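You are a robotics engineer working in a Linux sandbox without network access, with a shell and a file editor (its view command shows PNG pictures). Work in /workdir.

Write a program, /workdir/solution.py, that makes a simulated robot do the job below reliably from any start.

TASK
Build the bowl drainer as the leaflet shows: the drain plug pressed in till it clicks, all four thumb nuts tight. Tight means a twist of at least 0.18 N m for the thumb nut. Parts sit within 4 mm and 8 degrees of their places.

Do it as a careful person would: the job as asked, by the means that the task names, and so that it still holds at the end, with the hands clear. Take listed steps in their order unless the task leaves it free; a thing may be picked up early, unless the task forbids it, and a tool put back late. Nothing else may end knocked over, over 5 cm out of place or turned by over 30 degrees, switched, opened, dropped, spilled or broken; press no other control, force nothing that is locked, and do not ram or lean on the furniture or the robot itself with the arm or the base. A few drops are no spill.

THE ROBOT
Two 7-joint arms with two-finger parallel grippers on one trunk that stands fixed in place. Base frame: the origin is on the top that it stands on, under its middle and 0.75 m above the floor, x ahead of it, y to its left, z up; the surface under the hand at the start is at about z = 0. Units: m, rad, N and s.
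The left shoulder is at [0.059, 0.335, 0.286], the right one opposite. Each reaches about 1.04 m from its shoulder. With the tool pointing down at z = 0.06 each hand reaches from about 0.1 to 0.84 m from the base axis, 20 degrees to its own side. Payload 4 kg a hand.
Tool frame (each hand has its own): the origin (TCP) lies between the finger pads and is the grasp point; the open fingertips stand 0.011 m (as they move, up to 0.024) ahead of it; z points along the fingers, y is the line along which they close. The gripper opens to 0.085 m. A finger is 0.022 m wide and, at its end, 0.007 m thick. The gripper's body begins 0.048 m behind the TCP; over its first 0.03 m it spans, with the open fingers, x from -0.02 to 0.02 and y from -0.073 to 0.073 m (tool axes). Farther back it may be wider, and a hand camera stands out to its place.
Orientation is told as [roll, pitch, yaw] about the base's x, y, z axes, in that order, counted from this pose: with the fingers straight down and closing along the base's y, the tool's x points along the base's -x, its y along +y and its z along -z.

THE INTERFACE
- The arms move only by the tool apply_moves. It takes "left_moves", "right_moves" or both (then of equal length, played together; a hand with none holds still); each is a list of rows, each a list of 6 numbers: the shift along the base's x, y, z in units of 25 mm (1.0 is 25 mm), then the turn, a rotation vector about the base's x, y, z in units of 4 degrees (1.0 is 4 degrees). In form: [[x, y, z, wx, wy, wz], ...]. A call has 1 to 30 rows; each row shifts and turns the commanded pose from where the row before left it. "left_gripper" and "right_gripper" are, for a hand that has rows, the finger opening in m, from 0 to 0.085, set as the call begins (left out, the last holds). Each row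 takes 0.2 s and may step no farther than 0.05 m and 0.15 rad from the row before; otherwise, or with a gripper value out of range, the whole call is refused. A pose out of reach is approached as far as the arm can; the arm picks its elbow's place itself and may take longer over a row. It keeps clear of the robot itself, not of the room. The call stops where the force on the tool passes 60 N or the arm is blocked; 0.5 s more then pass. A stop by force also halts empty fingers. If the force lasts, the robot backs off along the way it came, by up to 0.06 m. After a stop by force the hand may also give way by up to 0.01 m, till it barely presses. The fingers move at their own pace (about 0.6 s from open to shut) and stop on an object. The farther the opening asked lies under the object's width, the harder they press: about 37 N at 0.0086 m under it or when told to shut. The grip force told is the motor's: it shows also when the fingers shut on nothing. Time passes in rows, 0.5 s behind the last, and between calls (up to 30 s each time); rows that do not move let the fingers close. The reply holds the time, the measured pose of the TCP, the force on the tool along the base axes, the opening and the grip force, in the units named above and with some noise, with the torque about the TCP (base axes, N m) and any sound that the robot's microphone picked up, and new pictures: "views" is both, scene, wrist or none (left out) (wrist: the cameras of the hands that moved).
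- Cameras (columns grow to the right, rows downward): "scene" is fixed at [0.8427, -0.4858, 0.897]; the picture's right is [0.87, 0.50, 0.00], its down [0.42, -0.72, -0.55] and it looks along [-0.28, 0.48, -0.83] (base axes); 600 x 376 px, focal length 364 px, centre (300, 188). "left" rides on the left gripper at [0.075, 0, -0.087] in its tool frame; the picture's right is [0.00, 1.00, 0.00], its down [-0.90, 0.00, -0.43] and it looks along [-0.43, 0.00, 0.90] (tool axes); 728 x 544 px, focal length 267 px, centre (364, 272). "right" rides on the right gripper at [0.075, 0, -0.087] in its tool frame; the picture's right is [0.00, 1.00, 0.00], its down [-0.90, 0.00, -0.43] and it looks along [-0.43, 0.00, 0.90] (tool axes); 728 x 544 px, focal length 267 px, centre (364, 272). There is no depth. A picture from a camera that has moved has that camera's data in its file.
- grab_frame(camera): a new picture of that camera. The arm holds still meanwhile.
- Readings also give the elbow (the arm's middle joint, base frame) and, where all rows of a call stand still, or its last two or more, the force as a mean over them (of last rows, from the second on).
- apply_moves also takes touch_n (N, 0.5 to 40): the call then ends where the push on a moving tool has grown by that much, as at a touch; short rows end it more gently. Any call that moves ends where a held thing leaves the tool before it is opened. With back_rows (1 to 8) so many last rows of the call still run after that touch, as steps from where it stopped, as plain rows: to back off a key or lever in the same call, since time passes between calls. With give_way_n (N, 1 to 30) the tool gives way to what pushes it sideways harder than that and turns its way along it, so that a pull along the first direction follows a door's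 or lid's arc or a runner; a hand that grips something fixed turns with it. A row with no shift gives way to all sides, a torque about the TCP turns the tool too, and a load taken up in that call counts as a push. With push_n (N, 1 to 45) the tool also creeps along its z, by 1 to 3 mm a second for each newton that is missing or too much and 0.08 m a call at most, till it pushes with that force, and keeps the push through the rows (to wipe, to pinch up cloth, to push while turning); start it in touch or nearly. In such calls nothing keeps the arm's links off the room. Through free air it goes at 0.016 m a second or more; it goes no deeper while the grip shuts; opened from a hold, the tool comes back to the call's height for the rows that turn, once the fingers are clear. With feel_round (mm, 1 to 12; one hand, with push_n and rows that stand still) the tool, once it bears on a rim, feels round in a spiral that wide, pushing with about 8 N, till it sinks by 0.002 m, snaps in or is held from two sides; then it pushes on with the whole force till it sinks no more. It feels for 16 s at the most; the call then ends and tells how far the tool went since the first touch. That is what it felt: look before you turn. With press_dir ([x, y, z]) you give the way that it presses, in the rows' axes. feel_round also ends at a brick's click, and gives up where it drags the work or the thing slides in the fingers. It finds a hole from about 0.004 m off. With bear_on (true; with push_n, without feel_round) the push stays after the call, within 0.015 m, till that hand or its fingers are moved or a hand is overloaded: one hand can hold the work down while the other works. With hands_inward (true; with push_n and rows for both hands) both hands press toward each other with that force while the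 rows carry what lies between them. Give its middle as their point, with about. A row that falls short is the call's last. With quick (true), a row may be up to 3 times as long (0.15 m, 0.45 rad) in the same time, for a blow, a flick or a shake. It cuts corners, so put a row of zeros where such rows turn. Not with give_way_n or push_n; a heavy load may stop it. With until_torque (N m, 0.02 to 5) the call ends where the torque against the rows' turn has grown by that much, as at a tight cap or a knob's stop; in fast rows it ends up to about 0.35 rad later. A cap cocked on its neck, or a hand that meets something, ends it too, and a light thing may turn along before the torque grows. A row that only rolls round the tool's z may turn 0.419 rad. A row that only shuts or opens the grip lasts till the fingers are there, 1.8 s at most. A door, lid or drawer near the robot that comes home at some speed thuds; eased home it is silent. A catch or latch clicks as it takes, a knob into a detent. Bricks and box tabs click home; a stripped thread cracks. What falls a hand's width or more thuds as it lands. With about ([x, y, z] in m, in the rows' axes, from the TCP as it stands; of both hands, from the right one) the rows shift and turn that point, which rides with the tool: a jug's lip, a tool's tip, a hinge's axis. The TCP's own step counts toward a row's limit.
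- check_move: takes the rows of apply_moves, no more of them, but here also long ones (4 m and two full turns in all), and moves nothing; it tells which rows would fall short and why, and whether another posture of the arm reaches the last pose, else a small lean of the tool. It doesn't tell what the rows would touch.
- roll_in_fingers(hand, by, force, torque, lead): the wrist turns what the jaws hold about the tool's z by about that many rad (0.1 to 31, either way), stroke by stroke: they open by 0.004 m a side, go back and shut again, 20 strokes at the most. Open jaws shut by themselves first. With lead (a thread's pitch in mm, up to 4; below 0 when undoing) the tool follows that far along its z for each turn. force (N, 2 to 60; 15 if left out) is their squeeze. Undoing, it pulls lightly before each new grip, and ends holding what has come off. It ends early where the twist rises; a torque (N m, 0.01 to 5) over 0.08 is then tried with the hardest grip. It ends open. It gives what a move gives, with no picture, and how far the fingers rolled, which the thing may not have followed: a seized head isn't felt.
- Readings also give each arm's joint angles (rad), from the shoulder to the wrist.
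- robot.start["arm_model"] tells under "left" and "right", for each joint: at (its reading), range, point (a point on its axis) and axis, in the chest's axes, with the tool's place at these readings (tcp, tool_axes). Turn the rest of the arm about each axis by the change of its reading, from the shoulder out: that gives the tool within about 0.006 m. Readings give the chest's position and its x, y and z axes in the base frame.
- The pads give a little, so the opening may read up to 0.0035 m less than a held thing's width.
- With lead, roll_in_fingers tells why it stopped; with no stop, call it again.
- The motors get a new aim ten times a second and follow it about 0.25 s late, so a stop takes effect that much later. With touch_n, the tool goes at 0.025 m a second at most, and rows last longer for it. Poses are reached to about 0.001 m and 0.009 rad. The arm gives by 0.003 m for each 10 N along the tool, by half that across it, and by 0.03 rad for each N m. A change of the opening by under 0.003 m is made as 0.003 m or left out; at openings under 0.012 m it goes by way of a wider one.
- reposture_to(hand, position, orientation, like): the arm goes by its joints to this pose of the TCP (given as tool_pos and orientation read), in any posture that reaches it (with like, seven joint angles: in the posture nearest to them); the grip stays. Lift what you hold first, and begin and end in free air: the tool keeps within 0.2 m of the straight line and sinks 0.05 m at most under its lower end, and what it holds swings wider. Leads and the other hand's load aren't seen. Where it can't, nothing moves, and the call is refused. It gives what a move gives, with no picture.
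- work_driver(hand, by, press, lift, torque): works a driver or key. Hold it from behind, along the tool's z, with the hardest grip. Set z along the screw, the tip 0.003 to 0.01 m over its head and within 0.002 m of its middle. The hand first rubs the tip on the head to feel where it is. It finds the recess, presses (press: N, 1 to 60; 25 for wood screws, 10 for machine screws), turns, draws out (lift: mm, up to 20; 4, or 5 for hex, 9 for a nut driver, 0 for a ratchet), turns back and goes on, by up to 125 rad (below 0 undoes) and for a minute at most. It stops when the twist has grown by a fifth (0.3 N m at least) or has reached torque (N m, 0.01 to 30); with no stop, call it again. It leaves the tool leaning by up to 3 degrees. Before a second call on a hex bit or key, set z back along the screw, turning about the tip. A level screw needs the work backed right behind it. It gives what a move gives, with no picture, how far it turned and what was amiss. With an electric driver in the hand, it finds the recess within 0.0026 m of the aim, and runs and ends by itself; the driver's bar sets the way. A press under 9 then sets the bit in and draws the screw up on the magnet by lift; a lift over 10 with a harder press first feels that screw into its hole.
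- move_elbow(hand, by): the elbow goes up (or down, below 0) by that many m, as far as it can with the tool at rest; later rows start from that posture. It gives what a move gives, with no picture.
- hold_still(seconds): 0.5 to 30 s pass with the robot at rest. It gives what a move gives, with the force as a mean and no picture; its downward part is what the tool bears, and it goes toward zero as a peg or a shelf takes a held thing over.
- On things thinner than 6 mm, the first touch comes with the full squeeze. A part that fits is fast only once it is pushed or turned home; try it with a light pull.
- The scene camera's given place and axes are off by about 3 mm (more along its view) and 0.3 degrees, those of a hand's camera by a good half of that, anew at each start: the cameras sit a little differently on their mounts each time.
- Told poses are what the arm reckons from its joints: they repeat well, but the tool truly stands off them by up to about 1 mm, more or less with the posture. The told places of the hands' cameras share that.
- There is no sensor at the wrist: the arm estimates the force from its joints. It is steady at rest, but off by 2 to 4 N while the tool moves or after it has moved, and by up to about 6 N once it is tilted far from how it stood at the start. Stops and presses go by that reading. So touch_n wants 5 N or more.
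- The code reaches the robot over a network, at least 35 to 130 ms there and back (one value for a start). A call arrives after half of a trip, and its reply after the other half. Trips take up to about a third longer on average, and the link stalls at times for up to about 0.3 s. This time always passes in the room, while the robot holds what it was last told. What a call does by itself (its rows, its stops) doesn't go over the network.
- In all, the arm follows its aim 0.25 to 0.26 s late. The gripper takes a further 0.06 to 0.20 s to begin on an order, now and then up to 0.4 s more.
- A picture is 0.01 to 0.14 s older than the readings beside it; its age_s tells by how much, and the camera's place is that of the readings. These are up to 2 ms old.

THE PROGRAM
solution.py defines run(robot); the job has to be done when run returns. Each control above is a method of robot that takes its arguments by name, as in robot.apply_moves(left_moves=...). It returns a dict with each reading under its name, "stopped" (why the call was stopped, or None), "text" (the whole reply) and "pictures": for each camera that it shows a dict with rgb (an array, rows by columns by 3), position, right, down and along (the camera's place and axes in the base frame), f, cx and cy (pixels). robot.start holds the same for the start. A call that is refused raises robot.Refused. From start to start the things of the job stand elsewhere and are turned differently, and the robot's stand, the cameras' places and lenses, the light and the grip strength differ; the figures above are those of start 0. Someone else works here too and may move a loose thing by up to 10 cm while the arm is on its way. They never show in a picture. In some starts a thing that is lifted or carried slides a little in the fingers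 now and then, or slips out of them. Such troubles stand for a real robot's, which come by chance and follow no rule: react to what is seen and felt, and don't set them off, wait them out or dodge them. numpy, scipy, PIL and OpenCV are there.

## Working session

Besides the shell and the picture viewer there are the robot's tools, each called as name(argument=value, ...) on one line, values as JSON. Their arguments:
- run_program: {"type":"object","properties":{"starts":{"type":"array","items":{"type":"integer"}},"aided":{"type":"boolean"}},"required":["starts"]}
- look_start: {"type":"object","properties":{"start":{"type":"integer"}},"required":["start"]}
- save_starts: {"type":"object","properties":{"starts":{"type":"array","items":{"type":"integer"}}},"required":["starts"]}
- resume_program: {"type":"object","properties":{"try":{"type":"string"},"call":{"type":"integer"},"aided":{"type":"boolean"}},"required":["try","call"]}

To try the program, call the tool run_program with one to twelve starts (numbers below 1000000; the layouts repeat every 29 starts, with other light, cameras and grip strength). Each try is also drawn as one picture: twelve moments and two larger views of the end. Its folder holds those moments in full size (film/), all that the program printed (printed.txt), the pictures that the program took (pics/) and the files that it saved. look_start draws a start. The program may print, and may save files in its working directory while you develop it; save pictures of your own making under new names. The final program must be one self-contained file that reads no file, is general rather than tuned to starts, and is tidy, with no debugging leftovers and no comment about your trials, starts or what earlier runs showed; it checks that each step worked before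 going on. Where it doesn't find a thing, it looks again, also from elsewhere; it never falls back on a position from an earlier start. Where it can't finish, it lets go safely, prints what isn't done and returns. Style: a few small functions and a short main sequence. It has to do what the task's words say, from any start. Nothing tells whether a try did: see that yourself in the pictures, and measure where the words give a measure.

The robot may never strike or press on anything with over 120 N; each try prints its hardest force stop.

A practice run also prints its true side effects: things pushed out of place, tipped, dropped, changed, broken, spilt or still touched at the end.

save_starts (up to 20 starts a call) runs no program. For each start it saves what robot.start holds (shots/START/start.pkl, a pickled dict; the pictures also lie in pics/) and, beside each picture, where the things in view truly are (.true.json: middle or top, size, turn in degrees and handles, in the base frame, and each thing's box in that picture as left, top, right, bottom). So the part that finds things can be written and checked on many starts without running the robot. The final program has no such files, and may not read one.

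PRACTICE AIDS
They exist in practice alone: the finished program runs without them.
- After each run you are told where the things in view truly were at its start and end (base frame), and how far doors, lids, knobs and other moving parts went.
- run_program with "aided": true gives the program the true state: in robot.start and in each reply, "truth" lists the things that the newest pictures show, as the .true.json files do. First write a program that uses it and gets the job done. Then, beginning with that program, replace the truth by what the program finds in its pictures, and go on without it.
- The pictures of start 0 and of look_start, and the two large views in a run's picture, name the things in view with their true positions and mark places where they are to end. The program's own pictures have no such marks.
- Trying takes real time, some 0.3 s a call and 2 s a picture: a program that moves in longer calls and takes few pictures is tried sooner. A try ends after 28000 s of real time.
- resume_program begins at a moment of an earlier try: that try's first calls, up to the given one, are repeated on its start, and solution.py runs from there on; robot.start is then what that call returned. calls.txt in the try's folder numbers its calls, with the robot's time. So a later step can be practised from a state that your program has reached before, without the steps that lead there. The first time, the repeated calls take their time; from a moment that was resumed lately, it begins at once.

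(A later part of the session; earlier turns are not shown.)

```bash
cd /workdir; cat src/i_*.py src/j_*.py z_dev.py
```

```text
# ---------------------------------------------------------------- planning

Move = collections.namedtuple("Move", "arm hold thing start goal seat")


def cheapest(options, appraise):
    """The best outcome of options that are listed with a least cost; appraising them is slow."""
    best = np.inf, None
    for option in sorted(options, key=lambda option: option[0]):
        if option[0] < best[0]:
            best = min(best, appraise(*option), key=lambda outcome: outcome[0])
    return best


def plan(bench, arms, starts, goals, ways):
    """The cost of the easiest move from one of the starts (part, pose) to one of the goals (seat, pose), and that move."""
    things = [thing for thing, _ in starts]
    kind = things[0].kind

    def stances(arm, hold, places):
        options = [(max(arm.strain(tool), arm.strain(shifted(tool, UP * (kind.entry + 0.03)))), label, place @ twin)
                   for label, place in places for twin in kind.twins for tool in [place @ twin @ hold.tool] if tool[2, 2] < -0.4]
        return [option for option in options if option[0] < np.inf]

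    def appraise(_, arm, hold, takes, puts):
        release = hold._replace(opening=min(hold.opening, hold.width + 10 * MM))
        take_cost, take = cheapest(takes, lambda cost, thing, place: (cost + bench.crowding(hold, place, [thing]), (thing, place)))
        if take is None:
            return np.inf, None
        put_cost, put = cheapest(puts, lambda cost, seat, place: (cost + bench.crowding(release, place, take[:1]), (place, seat)))
        return hold.cost + 0.3 * arm.at(arm.parking) + take_cost + put_cost, put and Move(arm, hold, *take, *put)

    options = []
    for arm, hold in itertools.product(arms, ways):
        takes = stances(arm, hold, starts)
        puts = takes and stances(arm, hold, goals)
        if puts:
            options.append((hold.cost + sum(min(stance[0] for stance in side) for side in (takes, puts)), arm, hold, takes, puts))
    return cheapest(options, appraise)


def next_move(bench, arms, kind, free_seats):
    """A move that fits a loose part of this kind or, failing that, lays one where and how it is better taken."""
    starts = [(thing, thing.place) for thing in bench.loose(kind)]
    goals = [(seat, bench.tray.place @ seat) for seat in free_seats]
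    best = plan(bench, arms, starts, goals, kind.holds)
    for rest in sorted(kind.rests, key=lambda rest: (rest is not kind.rests[0], abs(rest[2, 2])))[:2]:
        for spot in bench.free_spots(kind.shape)[:8]:
            if best[0] < (6 if rest is kind.rests[0] else np.inf):
                break
            places = [flat(*spot[:2], 0, heading(bench.mat) + yaw) @ rest for yaw in np.arange(8) * np.pi / 4]
            places = [(None, place) for place in places if bench.clearance([(kind.shape, place)]) > 8 * MM]
            cost, move = plan(bench, arms, starts, places, kind.all_holds)
            if cost + 3 < best[0]:
                onward = plan(bench, arms, [(move.thing, move.goal)], goals, kind.holds)[0] if rest is kind.rests[0] else 0
                best = min(best, (cost + onward + 3, move), key=lambda outcome: outcome[0])
    if best[1] is None:
        for thing, _ in starts:
            thing.lose(thing.middle)
        raise Trouble(f"no way to take the {kind.name} to its place")
    log("plan", kind.name, round(best[0], 2), best[1].arm.side, "relay" * (best[1].seat is None))
    return best[1]


# ---------------------------------------------------------------- the work

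LEAD = 1.0 * MM / (2 * np.pi)  # how far a nut sinks for each rad
FREE_RUN = 30.0  # rad that a nut surely turns before it bears on the rail
TIGHT = 0.26  # N m


class Worker:
    """Both arms at the bench."""

    def __init__(self, robot):
        self.robot, self.bench = robot, Bench()
        self.arms = [Arm(robot, side) for side in ("left", "right")]

    def travel(self, arm, goal, **options):
        """Parks the other arm and goes up and over everything, to the goal or as near above it as is clear."""
        self.park(but=arm)
        self.pass_over(arm, goal, **options)

    def park(self, but=None):
        for arm in self.arms:
            if arm is not but and not arm.at(arm.parking, 0.05, 4):
                self.pass_over(arm, arm.parking)
        return True

    def pass_over(self, arm, goal, look=False, gap=None):
        goal = arm.within_reach(at_height(goal, max(goal[2, 3], self.bench.clear_height(arm, [goal]))))
        if arm.joints[1] < -0.15 and not arm.load:
            self.go_round(arm, arm.tool)
        arm.lift_elbow()
        height = 0.0
        for _ in range(4):
            way = arm.sweep(*(at_height(end, max(end[2, 3], height)) for end in (arm.tool, goal)))
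            tightest = min(way, key=arm.leeway)
            height = max(height, self.bench.clear_height(arm, way), (tightest[2, 3] + 0.04) * (arm.leeway(tightest) < 0.08))
        arm.follow(between(arm.tool, way[0], 0.02) + way, gap)
        if not arm.at(way[-1], 0.015, 0.1):
            log("short", arm, way[-1])
            arm.shunned.append(goal)
            self.go_round(arm, goal)
        arm.lift_elbow()
        arm.go(at_height(goal, arm.tool[2, 3]), goal, step=0.025, look=look)
        if not arm.at(goal, 8 * MM):
            log("short", arm, goal)
            raise Trouble(f"the {arm.side} arm does not get there")

    @staticmethod
    def go_round(arm, goal):
        """Goes high up and on to above a goal by the joints, where they are wound up or the straight way fell short."""
        arm.go(arm.within_reach(at_height(arm.tool, HIGH)), step=0.03)
        arm.repose(arm.within_reach(at_height(goal, HIGH)))

    def withdraw(self, arm, **options):
        """Goes straight up till the hand is clear."""
        free = backed_off(arm.tool)
        height = max(free[2, 3] + 0.012, self.bench.clear_height(arm, [free]) + 5 * MM)
        arm.go(free, shifted(free, UP * 0.012), arm.within_reach(at_height(free, height)), **options)

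    def look_at(self, point, height):
        """The pictures (one or none) of a point of the bench, from about so high above it."""
        def appraise(cost, arm, tool):
            return cost + 40 * max(0, self.bench.clear_height(arm, [tool]) - tool[2, 3]), (arm, tool)
        options, arms = [], [arm for arm in self.arms if arm.load] or self.arms
        for arm, yaw, lean in itertools.product(arms, np.arange(12) * np.pi / 6, (0, 0.3)):
            turn = rot(UP * yaw) @ DOWN @ rot(Y * lean)
            tool = pose(point - turn @ carry(CAMERA, np.array([0, -0.3, 1]) * height), turn)
            options.append((arm.strain(tool) + 3 * lean + apart(tool, arm.tool) + 0.3 * twist(tool, arm.tool), arm, tool))
        choice = cheapest(options, appraise)[1]
        if choice is None:
            return []
        self.travel(*choice, look=True, gap=None if choice[0].load else OPEN)
        return [choice[0].view]

    def survey(self):
        """Looks the bench over and finds the parts, the plainly seen ones first."""
        bench, scene = self.bench, self.robot.start["pictures"]["scene"]
        far, near = [View(scene, told_place(scene))] + [arm.view for arm in self.arms if arm.view], []
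        bench.find_mat(far)
        for side in (0.2, -0.2):
            if bench.mat is None:
                far += self.look_at(np.array([0.55, side, 0]), 0.45)
                bench.find_mat(far)
        if bench.mat is None:
            raise Trouble("the mat is not to be seen")
        self.place_leaflet(far)
        for column, x in enumerate((-0.33, -0.11, 0.11, 0.33)):
            for y in (0.07, -0.09)[::(-1) ** column]:
                near += self.look_at(carry(bench.mat, (x, y, 0)), 0.27)
        bench.mat = fit(MAT_SHAPE, bench.mat, near or far, spread((3, 3, 0), (0, 0, 0.4)))[0]
        self.place_leaflet(far + near)
        for least, kind in itertools.product((0.63, 0.5), KIT):
            bench.find(kind, far + near, bench.mat, (1.1, 0.56), least)
        return True

    def place_leaflet(self, views):
        self.bench.find_leaflet(views)
        for arm in self.arms:
            arm.ledge = carry(self.bench.leaflet, LEAFLET_TOP)

    def search(self, kind):
        """Looks from place to place till all parts of this kind are found."""
        bench, views = self.bench, []
        spots = list(carry(bench.mat, [(x, y, 0) for x in np.arange(0.42, -0.43, -0.14) for y in (0.11, -0.02, -0.15)]))
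        for thing in bench.missing(kind):
            if thing.lost_at is not None:
                spots = [thing.lost_at] + sorted(spots, key=lambda spot: np.linalg.norm(spot - thing.lost_at))
        for (height, least), spot in itertools.product(((0.18, 0.55), (0.13, 0.5)), spots):
            if not bench.missing(kind):
                return
            views = views[-2:] + self.look_at(spot, height + kind.shape.radius)
            bench.find_near(kind, views, spot, least)
        if not bench.loose(kind):
            raise Stuck(f"a {kind.name} is not to be found")

    def relocate(self, thing, view):
        """Measures a loose part anew in a picture; looks round it if it does not clearly lie as it did."""
        before = thing.place
        place, quality = self.bench.measure(thing, before, [view])
        log("relocate", thing, place, quality)
        if quality < 0.58:
            thing.lose(thing.middle)
            self.bench.find_near(thing.kind, [view], thing.lost_at, max(0.45, quality + 0.03))
            if thing.place is not None:
                place = thing.place
            elif quality < 0.45:
                raise Trouble(f"the {thing.kind.name} is not where it was")
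        thing.place = min((place @ twin for twin in thing.kind.twins), key=lambda twin: twist(twin, before))
        thing.views = [view] + thing.views[:2]

    def watch_tray(self, arm):
        """Measures the tray anew in the hand's picture or, if it is not seen there, from higher up."""
        bench, load = self.bench, arm.bodies(arm.tool)[2:]
        place, quality = bench.measure_tray(bench.tray.place, [arm.view], 2, load)
        log("tray", bench.tray, place, quality)
        if quality < 0.5:
            views = self.look_at(bench.tray.middle, 0.34) or [arm.view]
            guesses = Evidence(views, [], flat(*bench.tray.middle[:2]), (0.6, 0.6), 3 * MM).candidates(TRAY.shape, TRAY.rests[0], 2 * np.pi, 3)
            place, quality = max((bench.measure_tray(guess, views, 5) for guess in [bench.tray.place] + [guess for _, guess in guesses]),
                                 key=quality_of)
            log("tray", bench.tray, place, quality)
        if quality < 0.4:
            raise Trouble("the tray is not to be seen")
        bench.move_tray(place)

    @staticmethod
    def watch_load(arm):
        """Measures in the hand's picture how the part lies in the fingers; tells whether it is seen there."""
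        pinch = carry(arm.tool, (0, 0, finger_tip(arm.gap) - 4 * MM))
        (still, as_gripped), (slid, as_slid) = (
            fit(arm.load.shape, arm.tool @ arm.gripped, [arm.view], errors, about=pinch)
            for errors in (spread((0.9, 0.4, 0.35), (0.5, 0.4, 0.5), arm.tool @ arm.level), spread((3, 0.5, 4), (0.7, 5, 0.7), arm.tool)))
        log("load", arm, ((still, as_gripped), (slid, as_slid)))
        if as_slid > max(as_gripped + 0.12, 0.35):
            arm.gripped = arm.held = inverse(arm.tool) @ slid
        elif as_gripped > 0.3:
            arm.held = inverse(arm.tool) @ still
        return as_gripped > 0.3 or as_slid > 0.35

    def take(self, move):
        """Looks at the part from close by and grips it."""
        arm, hold, thing = move.arm, move.hold, move.thing
        thing.place = move.start
        self.travel(arm, backed_off(move.start @ hold.tool), gap=OPEN, look=True)
        self.relocate(thing, arm.view)
        tool = thing.place @ hold.tool
        worse = self.bench.crowding(hold, thing.place, [thing]) - self.bench.crowding(hold, move.start, [thing])
        if apart(thing.place, move.start) > 0.012 or twist(thing.place, move.start) > 0.42 or worse > 1.5 or arm.posture(tool)[0] > 0.725:
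            raise Trouble(f"the {thing.kind.name} lies otherwise than it seemed")
        arm.go(at_height(backed_off(tool), arm.tool[2, 3]), gap=hold.opening)
        arm.go(backed_off(tool), tool, step=5 * MM, touch_n=9)
        if arm.at(tool, 2.5 * MM):
            arm.follow([], gap=hold.width - 9 * MM, rest=1)
            if max(hold.width - 4.5 * MM, hold.width / 2) < arm.gap < hold.width + 2.5 * MM:
                return arm.load_up(thing, hold)
            arm.follow([], gap=hold.opening, rest=1)
        arm.shunned.append(tool)
        self.withdraw(arm)
        raise Trouble(f"the fingers missed the {thing.kind.name}")

    @staticmethod
    def let_go(arm, **options):
        arm.load.place, arm.load = arm.tool @ arm.held, None
        arm.follow([], gap=arm.grip + 11 * MM, rest=1, **options)

    def set_down(self, arm, place):
        """Lays the load on the bench."""
        self.travel(arm, place @ inverse(arm.held), look=True)
        self.watch_load(arm)
        tool = self.bench.grounded(arm.load.shape, place) @ inverse(arm.held)
        arm.go(at_height(tool, arm.tool[2, 3]), shifted(tool, -UP * 2 * MM), step=3 * MM, touch_n=6)
        self.let_go(arm)
        self.withdraw(arm)

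    def aim(self, arm, seat):
        """Brings the load just over its seat, by pictures, and gives the tool's pose for the seated part."""
        bench, kind = self.bench, arm.load.kind
        self.travel(arm, bench.tray.place @ seat @ inverse(arm.held), look=True)
        for _ in range(5):
            seen = self.watch_load(arm)
            self.watch_tray(arm)
            home = bench.tray.place @ seat @ inverse(arm.held)
            if not seen or bench.clearance(arm.bodies(home)[:2]) < -3 * MM:
                raise Trouble(f"the {kind.name} is held badly")
            hover = shifted(home, UP * (kind.entry + 7 * MM))
            aside = apart(at_height(hover, arm.tool[2, 3]), arm.tool)
            if aside < 3.5 * MM and arm.at(hover, 0.02):
                return home
            if not arm.at(arm.within_reach(at_height(hover, arm.tool[2, 3])), 0.012, 0.2):
                self.travel(arm, home, look=True)
            elif arm.go(at_height(hover, max(arm.tool[2, 3] - 2 * aside, hover[2, 3])), hover, step=5 * MM, touch_n=9, look=True):
                self.withdraw(arm, look=True)
        raise Trouble(f"the {kind.name} does not get over its place")

    @staticmethod
    def insert(arm, home):
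        """Lowers the load into its seat and presses it home (a nut: onto its thread); tells whether it went all the way."""
        kind = arm.load.kind
        force, slack = {PLUG: (35, 3.5 * MM), NUT: (6, 7 * MM)}.get(kind, (15, 3.5 * MM))
        arm.go(shifted(home, UP * (kind.entry + 5 * MM)), step=8 * MM)
        arm.go(shifted(home, UP * (kind.entry + 4 * MM)), shifted(home, -UP * 2 * MM), step=3 * MM, touch_n=7)
        log("lowered", arm, home)
        if arm.tool[2, 3] - home[2, 3] > slack:
            arm.press(max(force, 9), 3, feel_round=4)
            log("felt", arm, home)
        arm.press(force, 5)
        log("pressed", arm, home)
        return arm.tool[2, 3] - home[2, 3] < slack

    def click_in(self, arm, thing):
        """Presses on the plug's top with the shut fingertips till it clicks."""
        clicks, top = arm.clicks, carry(thing.place, UP * thing.shape.high[2]) + UP * finger_tip(0)
        tool = min((pose(top, rot(UP * yaw) @ DOWN) for yaw in np.arange(12) * np.pi / 6),
                   key=lambda tool: arm.strain(tool) + twist(tool, arm.tool))
        self.travel(arm, tool, gap=0)
        arm.go(shifted(tool, -UP * 2 * MM), step=4 * MM, touch_n=7)
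        log("lowered", arm, tool)
        arm.press(42, 10)
        log("pressed", arm, tool)
        self.withdraw(arm)
        if arm.clicks == clicks:
            print("The drain plug is pressed down as far as it goes, but no click was heard.")

    def screw_on(self, arm):
        """Starts a nut in the grip that brought it, runs it down in long strokes and tightens it."""
        start, axis, done = arm.tool, (arm.tool @ arm.held)[:3, 3], arm.roll_room(1)
        arm.follow([shifted(turned(start, -UP * turn, axis), -UP * turn * LEAD) for turn in np.linspace(0, done, int(done / 0.13) + 2)[1:]])
        over = (arm.tool @ arm.held)[:3, 3] + UP * (6 * MM + finger_tip(arm.gap) + done * LEAD)
        log("stroke", arm, plumb(over, arm.tool))
        self.let_go(arm)
        while True:
            arm.roll(plumb(over - UP * done * LEAD, arm.tool), -arm.roll_room(-1), gap=arm.grip + 11 * MM)
            stroke = min(arm.roll_room(1), FREE_RUN - done)
            if stroke < 0.5:
                break
            done = FREE_RUN if arm.roll(arm.tool, stroke, gap=arm.grip - 3 * MM, until_torque=0.15) else done + stroke
            log("stroke", arm, plumb(over, arm.tool))
        for _ in range(3):
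            if "torque" in arm.note(self.robot.roll_in_fingers(hand=arm.side, by=16, force=20, torque=TIGHT, lead=1.0)):
                log("stroke", arm, plumb(over, arm.tool))
                return
        self.withdraw(arm)
        raise Stuck("a thumb nut does not get tight")

    def inspect(self, thing, views):
        """Checks in pictures, if need be from elsewhere too, that a fitted part sits where it belongs."""
        for again in (False, True):
            views = again and self.look_at(thing.middle, 0.12 + thing.shape.radius) or views
            place, quality = fit(thing.shape, thing.place, views, spread((1.5, 1.5, 2), 1.5), self.bench.bodies(thing))
            log("inspect", thing, place, quality)
            off = np.linalg.norm(carry(place, thing.shape.middle) - thing.middle) > 4 * MM or angle(place[:3, 2], UP) > 0.12
            if quality > 0.3 and not (off and quality > 0.5):
                return
        thing.lose(thing.middle)
        thing.place = place if quality > 0.5 else None
        raise Trouble(f"the {thing.kind.name} does not sit right")

    def put_in(self, move):
        """Brings the load into its seat; gives its pose on the tray."""
        seat = inverse(self.bench.tray.place) @ move.goal
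        for _ in range(3):
            if self.insert(move.arm, self.aim(move.arm, seat)):
                return seat
            self.withdraw(move.arm)
        move.arm.shunned.append(move.goal @ move.hold.tool)
        raise Trouble(f"the {move.thing.kind.name} does not go in")

    def mount(self, move):
        """Puts the load in, makes it fast, lets go and checks it."""
        arm, thing, clicks = move.arm, move.thing, move.arm.clicks
        seat = self.put_in(move)
        if thing.kind is NUT:
            self.screw_on(arm)
        else:
            self.let_go(arm, look=True)
        thing.seat, close_up = seat, arm.view
        self.withdraw(arm, look=True)
        views = [view for view in (close_up, arm.view) if view]
        self.watch_tray(arm)
        self.inspect(thing, views)
        if thing.kind is PLUG and arm.clicks == clicks:
            self.click_in(arm, thing)

    def fit_next(self, kind, seats):
        """Makes one move with a part of this kind; tells whether all its seats are filled."""
        for wanted in (TRAY, kind):
            self.search(wanted)
        move = next_move(self.bench, self.arms, kind, self.bench.empty_seats(kind, seats))
        self.take(move)
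        if move.seat is None:
            self.set_down(move.arm, move.goal)
        else:
            self.mount(move)
        return not self.bench.empty_seats(kind, seats)

    def persist(self, tries, step, *arguments):
        """Repeats a step, each time with empty hands, till it tells that it is through."""
        for _ in range(tries):
            try:
                for arm in self.arms:
                    if arm.load:
                        self.set_down(arm, arm.source)
                if step(*arguments):
                    return
            except (Trouble, self.robot.Refused) as trouble:
                print(f"Once more, as {trouble}.")
        raise Stuck("the same step went wrong too often")


def run(robot):
    worker = Worker(robot)
    try:
        worker.persist(3, worker.survey)
        for kind, places in LEAFLET_STEPS:
            worker.persist(8 + 3 * len(places), worker.fit_next, kind, places)
            print(f"Fitted: {len(places)} x {kind.name}.")
    except Stuck as reason:
        left = [kind.name for kind, places in LEAFLET_STEPS if worker.bench.empty_seats(kind, places)]
        print(f"Stopped, as {reason}. Not fitted: {', '.join(left)}.")
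    with contextlib.suppress(Stuck):
        worker.persist(3, worker.park)


# ---------------------------------------------------------------- development hooks
import time, pickle, os, traceback
LIMIT = 3400
REC = {"f": None, "t0": time.time(), "robot": None, "worker": None, "truth": {}}
np.set_printoptions(precision=1, suppress=True, linewidth=200)
def true_err(kind, place):
    c = [t for t in REC["truth"] if t["name"] == kind.name]
    if not c or place is None: return ""
    m = carry(place, kind.shape.middle); t = min(c, key=lambda t: np.linalg.norm(m - t["centre"]))
    return "err %s tilt %.0f/%s" % ((m - t["centre"]) / MM, np.degrees(angle(place[:3, 2], UP)), t["tilt"])
def delta(a, b, frame=np.eye(4)):
    return "d%s r%s" % ((a - b)[:3, 3] @ frame[:3, :3] / MM, np.degrees(rotvec(a[:3, :3] @ b[:3, :3].T) @ frame[:3, :3]))
def log(tag, *a):
    w = REC["worker"]
    if tag in ("relocate", "tray", "inspect"):
        thing, place, q = a
        print("  ", tag, thing.kind.name, "q%.2f" % q, delta(place, thing.place), true_err(thing.kind, place))
    elif tag == "load":
        arm, fits = a
        for place, q in fits:
            print("   load q%.2f" % q, delta(place, arm.tool @ arm.gripped, arm.tool), true_err(arm.load.kind, place))
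    elif tag in ("lowered", "felt", "pressed", "stroke", "short"):
        arm, home = a
        print("  ", tag, delta(arm.tool, home), "F", np.array(REC["r"][arm.side + "_force"]), "M", (np.array(REC["r"].get(arm.side + "_moment", [0] * 3)) * 1000).round(), "gap %.1f j7 %.2f" % (arm.gap / MM, arm.joints[6]))
    else:
        print("  ", tag, *a)
def joints_text(k, r):
    side = k.get("hand") or ("left" if "left_moves" in k else "right")
    w = REC["worker"]
    if getattr(w, "arms", None) is None or "chest axes" not in r: return ""
    arm = w.arms[side == "right"]; tool = pose(r[side + "_tool_pos"], Rotation.from_euler("xyz", r[side + "_orientation"]).as_matrix() @ DOWN)
    up, fore = arm.links(tool); way = unit(up + fore); e = np.array(r[side + "_elbow"]) - arm.shoulder; e -= way * (e @ way); u = up - way * (up @ way)
    return "@ p%s q%s sw%.0f lee%.0f" % (np.round(tool[:3, 3] / MM).astype(int).tolist(), np.round(r[side + "_joint angles"], 2).tolist(), np.degrees(np.arctan2(np.cross(u, e) @ way, u @ e)), min(arm.leeway(tool), 9) / MM)
class Spy:
    def __init__(s, robot):
        s.r = robot; s.start = robot.start; s.Refused = robot.Refused; s.n = 0; s.last = time.time(); s.sim = 0; s.real = 0; s.pics = 0
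        REC["truth"] = robot.start.get("truth", [])
    def __getattr__(s, name):
        def call(**k):
            t = time.time(); think = t - s.last
            if t - REC["t0"] > LIMIT: raise SystemError
            try: r = getattr(s.r, name)(**k)
            except s.Refused as e:
                print("REFUSED", name, {a: b for a, b in k.items() if "moves" not in a}, e); s.last = time.time()
                rows = k.get("left_moves") or k.get("right_moves")
                if not rows or "push_n" in k or np.abs(np.array(rows)[:, 3:]).max() < 2.2: raise
                print("rows", np.round(rows[:4], 4).tolist())
                r = s.r.apply_moves(quick=True, **k)
            REC["r"] = r; s.n += 1; s.last = time.time(); s.real += s.last - t; s.pics += len(r.get("pictures", {}))
            if r.get("pictures") and "truth" in r: REC["truth"] = r["truth"]
            known = ("time_s", "left_", "right_", "chest")
            extra = " | ".join(l for l in r["text"].split("\n") if l.strip() and not l.startswith(known) and ".png" not in l and "joints allow" not in l and not l.startswith("stopped in row"))
            print("#%d t%.1f [%.1f+%.1fs] %s" % (s.n, r.get("time_s", 0), think, s.last - t, name[:5]),
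                  {a: (len(b) if "moves" in a else round(b, 4) if isinstance(b, float) else b) for a, b in k.items() if a not in ("like", "orientation", "position", "press_dir")}, (r.get("stopped") or "").split("; the commanded")[0], extra[:600], joints_text(k, r))
            return r
        return call
_init = Worker.__init__
def _new_init(self, robot):
    REC["worker"] = self; _init(self, robot)
Worker.__init__ = _new_init
_survey = Worker.survey
def _new_survey(self):
    _survey(self)
    print("   leaflet", (inverse(self.bench.mat) @ self.bench.leaflet)[:2, 3] / MM, np.degrees(heading(inverse(self.bench.mat) @ self.bench.leaflet)).round(1))
    print("   mat", self.bench.mat[:3, 3] / MM, np.degrees(heading(self.bench.mat)).round(1))
    for t in self.bench.things:
        print("   found", t.kind.name, None if t.place is None else t.middle / MM, "" if t.place is None else true_err(t.kind, t.place))
    return True
Worker.survey = _new_survey
_fit_next = Worker.fit_next
def _new_fit_next(self, kind, seats):
    print("=====", kind.name, "real %.0f" % (time.time() - REC["t0"]), "call", self.robot.n)
    try: return _fit_next(self, kind, seats)
    except (Trouble, Stuck, self.robot.Refused): raise
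    except SystemError: raise
    except Exception:
        print(traceback.format_exc())
        if getattr(self.robot.r, "mock", 0): raise
        raise Trouble("DEV: error")
Worker.fit_next = _new_fit_next
_run = run
def run(robot):
    REC["t0"] = time.time(); spy = Spy(robot)
    try: _run(spy)
    except SystemError: print('DEV: out of time')
    finally: print("END real %.0f in calls %.0f calls %d pics %d" % (time.time() - REC["t0"], spy.real, spy.n, spy.pics))
```

```bash
cd /workdir; cat mock.py runall.sh sum.sh clean.sh lib.py
```

```text
from lib import *
import lib,copy,time
exec(compile(open('/workdir/z_dev.py').read(),'/workdir/z_dev.py','exec'),lib.__dict__)
KINDS={k.name:k for k in KIT}
def S(): return Shape()
def look_solids(kind):
    sol=[(p,c,col) for p,c,col in kind.shape.solids]
    x=S()
    def hole(d,z0,z1,a=0,b=0): x.solid(ring(d,z0-.05,a,b)+ring(d,z1+.05,a,b),HOLE)
    if kind is TRAY:
        for s in SOCKETS: x.solid(block(13.2,13.2,29,30.05,*s),HOLE)
        hole(20,17,18,*DRAIN)
    if kind is SHELF:
        for a in(105,-105):
            for b in(64,-64): hole(7,0,11.3,a,b)
    if kind is RAIL:
        for b in(64,-64): hole(7.4,0,12.9,0,b)
    if kind is NUT:
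        hole(6.4,0,16);sol=sol[1:]
        for k in range(8): x.solid([tuple(carry(flat(yaw=k*np.pi/4),(a,b,z))) for a,b in((0,0),(10.55,-4.37),(12.6,-.85),(12.6,.85),(10.55,4.37)) for z in(3.8,16)],TEAL)
    if kind is HOLDER:
        sol=[];x.solid(block(51,51,0,3),TEAL)
        for s in(-1,1): x.solid(block(51.6,2.9,0,69.5,0,s*24.35),TEAL).solid(block(2.9,51.6,0,69.5,s*24.35),TEAL)
    return sol+x.solids
SHEET=[(a,b,8) for a,b,_ in S().solid(block(420,300,-3,0,0,155),0).solids]+[S().solid(block(w,h,0,.2,a,b),0).solids[0][:2]+(7,) for a,b,w,h in DRAWINGS]
LOOK={k:look_solids(k) for k in KIT}
COL={LIGHT:(190,190,188),TEAL:(20,125,125),DARK:(38,38,42),HOLE:(25,25,28),STEEL:(150,150,160),9:(58,58,66),7:(130,135,140),8:(195,205,225)}
def render(frame,pic,bodies,rng):
    H,W=pic['rgb'].shape[:2];f=pic['f'];c=np.array([pic['cx'],pic['cy']])-.5
    zb=np.full((H,W),9,'f4');im=np.full((H,W,3),110,'f4');back=inverse(frame);sun=unit(np.array([.3,.5,.8]))
    for solids,T in bodies:
        M=back@T
        for planes,corners,col in solids:
            P=carry(M,corners)
            if P[:,2].max()<.01: continue
            if P[:,2].min()<.01: u0,v0,u1,v1=0,0,W,H
            else:
                q=P[:,:2]/P[:,2:]*f+c;u0,v0=np.maximum(np.floor(q.min(0)).astype(int),0);u1,v1=np.minimum(np.ceil(q.max(0)).astype(int)+1,(W,H))
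            if u1<=u0 or v1<=v0: continue
            n=(planes[:,:3]@M[:3,:3].T).astype('f4');d=(planes[:,3]-n@M[:3,3]).astype('f4')
            x=((np.arange(u0,u1)-c[0])/f).astype('f4')[None];y=((np.arange(v0,v1)-c[1])/f).astype('f4')[:,None]
            near=np.zeros((v1-v0,u1-u0),'f4');far=near+9;idx=np.zeros(near.shape,'u1')
            for k in range(len(n)):
                r=n[k,0]*x+(n[k,1]*y+n[k,2]);t=-d[k]/np.where(r==0,1e-9,r)
                m=(r<0)&(t>near);near[m]=t[m];idx[m]=k;far=np.where(r>0,np.minimum(far,t),far)
            hit=(near<far)&(near>0.005)&(near<zb[v0:v1,u0:u1]);zb[v0:v1,u0:u1][hit]=near[hit]
            nw=planes[:,:3]@T[:3,:3].T;sh=.62+.25*nw@sun+.15*nw[:,2]
            im[v0:v1,u0:u1][hit]=(sh[:,None]*np.array(COL[col]))[idx[hit]]
    return np.clip(cv2.GaussianBlur(im,(0,0),.7)+rng.normal(size=(H,W,1))*1.5,0,255).astype('u1')
def true_bench(st,rng):
    B=Bench();tr=truth(st);t=[t for t in tr if t['name']=='drip tray'][0]
    B.mat=flat(*t['centre'][:2],0,np.radians(t['yaw']))@flat(0,-.06)
    B.leaflet=pickle.load(open('/workdir/leaflets.pkl','rb'))[st%29]
    for t in tr:
        k=KINDS[t['name']];th=B.missing(k)[0];yaw=np.radians(t['yaw'])
        rest=k.rests[0] if t['tilt']<25 else min(k.rests,key=lambda r:abs(np.degrees(np.arccos(r[2,2]))-t['tilt']))
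        if k is LEG: yaw+=np.pi
        if k is PLUG: yaw+=np.pi/2*(1 if st%2 else -1)
        if k is NUT and 25<t['tilt']<60:
            x,y,_=carry(inverse(B.mat),t['centre']);yaw=heading(B.mat)+(np.pi/2*np.sign(y) if abs(abs(y)-.16)<abs(abs(x)-.44) else np.pi*(x<0))
            rest=pose(rotation=rot(Y*np.radians(t['tilt'])));rest=shifted(rest,-carry(rest,k.shape.middle))@flat(yaw=rng.uniform(0,1))
        T=B.grounded(k.shape,flat(*t['centre'][:2],0,yaw)@rest)
        th.place=B.settled(k.shape,T) if 3<t['tilt']<25 else T
    for k in KIT:
        for th in B.missing(k):
            while 1:
                T=B.mat@flat(rng.uniform(.1,.42),rng.uniform(-.14,.1),0,rng.uniform(0,6))@k.rests[0]
                if B.clearance([(k.shape,T)])>.012: th.place=T;break
    return B
class Refused(Exception): pass
class Mock:
    mock=1;Refused=Refused
    def __init__(s,st,trouble=''):
        s.rng=np.random.default_rng(st);s.B=true_bench(st,s.rng);s.S=start(st);s.t=0;s.hits=[];s.trouble=trouble;s.done=set()
        class R: start=s.S
        s.A={d:Arm(R,d) for d in('left','right')}
        for a in s.A.values(): a.gap=a.ask=OPEN;a.q=a.joints[6];a.mount=CAMERA;a.ledge=carry(s.B.leaflet,LEAFLET_TOP);a.fine=a.posture(a.tool)[2]
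        s.start=s.reply(['left','right','scene']);s.start['arm_model']=s.S['arm_model']
    def place(s,th):
        for a in s.A.values():
            if a.load is th: return a.tool@a.held
        return th.place
    def reply(s,cams=(),stopped=None,text=''):
        r=dict(stopped=stopped,text=text,time_s=s.t,pictures={});r['chest position']=s.S['chest position']
        for d,a in s.A.items():
            r[d+'_tool_pos']=a.tool[:3,3].round(4).tolist();r[d+'_orientation']=Rotation.from_matrix(a.tool[:3,:3]@DOWN).as_euler('xyz').round(3).tolist()
            r[d+'_force']=[0,0,0];r[d+'_finger_gap']=a.gap;r[d+'_joint angles']=[0]*6+[a.q];r[d+'_elbow']=a.shoulder+a.links(a.tool)[0]
        for d in cams:
            p=dict(s.S['pictures'][d]);F=told_place(p) if d=='scene' else s.A[d].tool@CAMERA
            bodies=[(LOOK[t.kind],s.place(t)) for t in s.B.things]+[([(a,b,9) for a,b,_ in MAT_SHAPE.solids],s.B.mat),
                ([(a,b,8) for a,b,_ in S().solid(block(1600,1000,-30,0,0,295),0).solids],s.B.mat),(SHEET,s.B.leaflet@pose(rotation=rot(X*np.pi/3)))]
            bodies+=[(gripper(round(a.gap/MM)).solids,a.tool) for a in s.A.values()]
            p.update(rgb=render(F,p,bodies,s.rng),position=F[:3,3],right=F[:3,0],down=F[:3,1],along=F[:3,2]);r['pictures'][d]=p
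            if os.environ.get('PICS'): cv2.imwrite('v/m%03d.png'%getattr(s,'np',0),p['rgb'][:,:,::-1]);s.np=getattr(s,'np',0)+1
        r['truth']=[dict(name=t.kind.name,centre=carry(s.place(t),t.shape.middle),tilt=round(np.degrees(angle(s.place(t)[:3,2],UP)))) for t in s.B.things]
        return r
    def column(s,th,T):
        for kind,seats in LEAFLET_STEPS:
            for seat in seats if kind is th.kind else []:
                for tw in kind.twins:
                    G=s.B.tray.place@seat@tw;d=(T-G)[:3,3]
                    if np.hypot(*d[:2])<1.6*MM and (twist(T,G)<.06 or kind in(NUT,PLUG) and T[2,2]>.995): return G,seat@tw
        return None,None
    def blocked(s,a,tool):
        hand=[(gripper(round(a.gap/MM)),tool),(WRIST,tool)]
        if s.B.headroom(hand)<-.5*MM and min(carry(tool,hand[0][0].corners)[:,2]-s.B.floor(carry(tool,hand[0][0].corners)))<-.5*MM: return 'hand-ground'
        if a.leeway(tool)<.07: return 'upper arm'
        if min(distance(sh,T,LEAFLET,s.B.leaflet) for sh,T in hand)<-.008: return 'leaflet'
        for th in s.B.things:
            if th.place is not None:
                for sh,T in hand:
                    if np.linalg.norm(carry(T,sh.middle)-th.middle)<sh.radius+th.shape.radius and distance(sh,T,th.shape,th.place)<-1.5*MM: return 'hand-'+th.kind.name
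        if a.load:
            T=tool@a.held;G,_=s.column(a.load,T)
            if G is not None: return 'seat' if T[2,3]<G[2,3]+(5*MM if a.load.kind is NUT else 0) else None
            if s.B.grounded(a.load.shape,T)[2,3]>T[2,3]+.5*MM: return 'load-ground'
            if s.B.clearance([(a.load.shape,T)])<-.5*MM: return 'load-thing'
    def grip(s,a,ask):
        a.ask=ask
        if a.load:
            if ask>a.gap:
                th=a.load;T=a.tool@a.held;a.load=None;G,seat=s.column(th,T);a.gap=ask
                if G is not None and T[2,3]-G[2,3]<th.kind.entry: th.place,th.seat=G,seat
                else:
                    th.place=s.B.settled(th.shape,T,s.B.bodies(th))
                    if T[2,3]-th.place[2,3]>4*MM: s.hits.append('dropped %s %.0f'%(th.kind.name,(T[2,3]-th.place[2,3])/MM))
            return
        if ask<a.gap:
            for th in s.B.things[1:]:
                if th.place is None: continue
                P=carry(inverse(a.tool)@th.place,np.vstack([th.shape.points,th.shape.corners]));tip=finger_tip(ask+9*MM)
                P=P[(np.abs(P[:,0])<.011)&(P[:,2]<tip)&(P[:,2]>tip-.037)&(np.abs(P[:,1])<a.gap/2+.002)]
                if len(P) and np.ptp(P[:,1])>ask:
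                    a.load=th;a.held=shifted(inverse(a.tool)@th.place,-Y*(P[:,1].max()+P[:,1].min())/2);a.gap=np.ptp(P[:,1])-.2*MM;th.place=th.seat=None;return
        a.gap=ask
    def disturb(s,a,speed):
        if 'move' in s.trouble and not a.load and speed>.01:
            for th in s.B.things:
                if th.kind not in s.done and th.seat is None and th.place is not None and np.linalg.norm(th.middle-a.tool[:3,3])<.12 and s.rng.random()<.3:
                    for _ in range(20):
                        T=shifted(th.place,rot(UP*s.rng.uniform(0,7))@X*s.rng.uniform(.03,.1))
                        if th.kind is not TRAY: T=s.B.settled(th.shape,T)
                        if s.B.clearance([(th.shape,T)],[th])>.004 and s.B.on_table(T[:3,3]):
                            print('** moved',th.kind.name,(T-th.place)[:3,3]/MM);s.B.move_tray(T) if th.kind is TRAY else setattr(th,'place',T);s.done.add(th.kind);break
        if a.load and speed>.012 and a.load not in s.done and s.rng.random()<.03:
            th=a.load
            if 'drop' in s.trouble and s.rng.random()<.5:
                s.done.add(th)
                for k in range(100):
                    T=s.B.grounded(th.shape,flat(*(a.tool[:2,3]+s.rng.normal(size=2)*(.02+.002*k)),0,s.rng.uniform(0,7))@th.kind.rests[s.rng.integers(len(th.kind.rests))])
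                    T=s.B.settled(th.shape,T)
                    if s.B.clearance([(th.shape,T)])>.002 and s.B.on_table(T[:3,3]): break
                print('** dropped',th.kind.name,T[:3,3]/MM,T[2,2]);th.place=T;a.load=None;a.gap=a.ask;return 'the held thing left the tool'
            if 'slide' in s.trouble:
                s.done.add(th);a.held=shifted(turned(a.held,Y*s.rng.normal()*.08,np.array([0,0,.018])),a.tool[2,:3]*[1,0,1]*-.003);print('** slid',th.kind.name)
    def apply_moves(s,left_moves=None,right_moves=None,left_gripper=None,right_gripper=None,views=None,touch_n=None,push_n=None,press_dir=None,feel_round=None,**k):
        d='left' if left_moves else 'right';a=s.A[d];rows=np.array(left_moves or right_moves);g=left_gripper if d=='left' else right_gripper
        if not 1<=len(rows)<=30 or np.linalg.norm(rows[:,:3],axis=1).max()*.025>.05 or (np.linalg.norm(rows[:,3:],axis=1)*np.radians(4)>np.where((np.abs(rows[:,:3]).max(1)<1e-6)&(np.linalg.norm(np.cross(rows[:,3:],a.tool[:3,2]),axis=1)<1.5),.419,.15)).any(): raise Refused('row too long')
        if g is not None: s.grip(a,g);s.t+=.5
        stopped=None;text='';s.t+=.6
        if push_n:
            rows=np.tile([0,0,-.04,0,0,0],(60,1));s.t-=10;touch_n=1
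        for row in rows:
            goal=pose(a.tool[:3,3]+row[:3]*.025,rot(np.radians(row[3:]*4))@a.tool[:3,:3]);step=apart(goal,a.tool)
            s.t+=max(.2,step/.025 if touch_n else 0)
            dist,bend,roll=a.posture(goal);q=a.fine+(roll-a.fine+np.pi)%(2*np.pi)-np.pi
            if dist>.732 or bend>2.03 or abs(q)>3.5: text='row fell short %.2f %.2f %.2f'%(dist,bend,q);s.hits.append(text);break
            for tool in between(a.tool,goal,MM if touch_n and goal[2,3]<a.tool[2,3] and s.blocked(a,goal) else .02) if step>1e-5 or twist(goal,a.tool)>1e-4 else []:
                why=s.blocked(a,tool)
                if why and not(tool[2,3]>a.tool[2,3]+.5*apart(tool,a.tool) and s.blocked(a,a.tool)):
                    if not(why=='seat' and a.load.kind is NUT) and not (why=='hand-drain plug' and a.gap<.001) and (why not in('seat','load-ground') or not touch_n): s.hits.append(why+('(touch)' if touch_n else ''));print('** HIT',why)
                    if touch_n: stopped='touch';break
                a.tool=tool
            a.fine=q;a.q=float(np.clip(q,-3.05,3.05))
            stopped=stopped or s.disturb(a,step)
            if stopped: break
        if push_n: stopped=None;text='heard: snap' if push_n>30 and (not a.load or s.rng.random()<.5) else ''
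        return s.reply([d] if views else [],stopped,text)
    def reposture_to(s,hand,position,orientation,like):
        a=s.A[hand];a.tool=pose(position,Rotation.from_euler('xyz',orientation).as_matrix()@DOWN);a.q=a.fine=a.posture(a.tool)[2];s.t+=4;return s.reply()
    def roll_in_fingers(s,hand,by,**k):
        a=s.A[hand];s.t+=20
        if a.load:
            G,_=s.column(a.load,a.tool@a.held)
            if G is not None: a.tool=shifted(a.tool,UP*(G-a.tool@a.held)[2,3])
            s.grip(a,a.gap+.008)
        return s.reply(stopped='the twist at the wrist rose to the torque asked for')
    def hold_still(s,seconds): s.t+=seconds;return s.reply()
if __name__=='__main__':
    for st in map(int,sys.argv[1:]):
        m=Mock(st,os.environ.get('T',''));t=time.time();lib.run(m)
        print('RESULT',st,'sim %.0f real %.0f'%(m.t,time.time()-t),'unseated',[t.kind.name for t in m.B.things[1:] if t.seat is None],'hits',collections.Counter(m.hits),flush=True)
# usage: runall.sh tag starts...
tag=$1; shift
printf '%s\n' "$@" | xargs -P ${J:-2} -I{} sh -c "python3 mock.py {} > v/${tag}{}.txt 2>&1"
grep -hE "plan|Once more|Stopped|HIT|RESULT|END|short|Error|Trace|found.*None|\*\*" "$@" | cut -c1-250
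sed -E "s/(left|right) joints allow a turn about the tool's z of: \[[^]]*\]( \| )?//; s/; the commanded pose now lies on the row's line, as far along as the tool got//g; s/\| stopped in row.*//; s/the force on the tool changed by as much as was asked/TOUCH/; s/stopped in row [0-9]+ \((left|right) hand\): the force on the tool changed by as much as was asked//; s/hardest press of base, trunk or arm so far/HARD/; s/_moves//; s/'//g; s/, views: wrist/ V/; s/(left|right)_gripper/g/; s/stops so far/st/; s/apply //" "$@" | grep -vE '^#[0-9]+ t[0-9.]+ \[[^]]*\] \{(left|right): [0-9]+(, g: [0-9.]+)?( V)?\} *(HARD: [0-9]+ N \| st: [0-9]+)? *$' | awk '/^   load/{if(l){l=0;next} l=1} {print}'
import os,sys
os.environ['OMP_NUM_THREADS']='1';os.environ['OPENBLAS_NUM_THREADS']='1'
import glob
exec(compile(''.join(open(f).read() for f in sorted(glob.glob('/workdir/src/[a-z]_*.py'))),'/workdir/all.py','exec'))
open('/workdir/all.py','w').write(''.join(open(f).read() for f in sorted(glob.glob('/workdir/src/[a-z]_*.py'))))
cv2.setNumThreads(1)
from dev import *
from mont import mont
def draw(v,items,scale=2,gamma=1):
    im=cv2.resize((255*(v.image[:,:,::-1].clip(0,255)/255)**gamma).astype('u1'),None,fx=scale,fy=scale,interpolation=cv2.INTER_CUBIC)
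    for sh,T in items:
        e=v.edges(sh,T,[(m,U) for m,U in items if U is not T],3000)
        for p in e.pixels: cv2.circle(im,tuple(((p+.5)*scale*8-4).astype(int)),5,(0,0,255),-1,shift=3)
    return im
def start_views(st):
    S=start(st);V=[View(S['pictures']['scene'],told_place(S['pictures']['scene']))]
    M=finger_marks();M.middle=CAMERA[:3,3]
    for side in('left','right'):
        p=S['pictures'][side];tool=pose(S[side+'_tool_pos'],told_place(p)[:3,:3]@CAMERA[:3,:3].T)
        P,q=fit(M,np.eye(4),[View(p,CAMERA)],spread(2.5,.15))
        V.append(View(p,tool@inverse(P)@CAMERA,tool,S[side+'_finger_gap']))
    return V
def log(*a): print(*a)
_mounts={}
def run_view(run,name,gap=.085):
    side=name.split('_')[1]
    if (run,side) not in _mounts: _mounts[run,side]=Arm.calibrate(load_pic(f'/workdir/runs/{run}/pics/000_{side}.png'))
    p=load_pic(f'/workdir/runs/{run}/pics/{name}.png');tool=told_place(p)@inverse(CAMERA)
    return View(p,tool@_mounts[run,side],tool,gap)
def zoom(v,items,point,r=55,scale=5,gamma=.55):
    im=draw(v,items,scale,gamma);x,y=(v.project(np.array(point))[0]*scale).astype(int);R=r*scale
    return cv2.copyMakeBorder(im,R,R,R,R,cv2.BORDER_CONSTANT)[y:y+2*R,x:x+2*R]
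```

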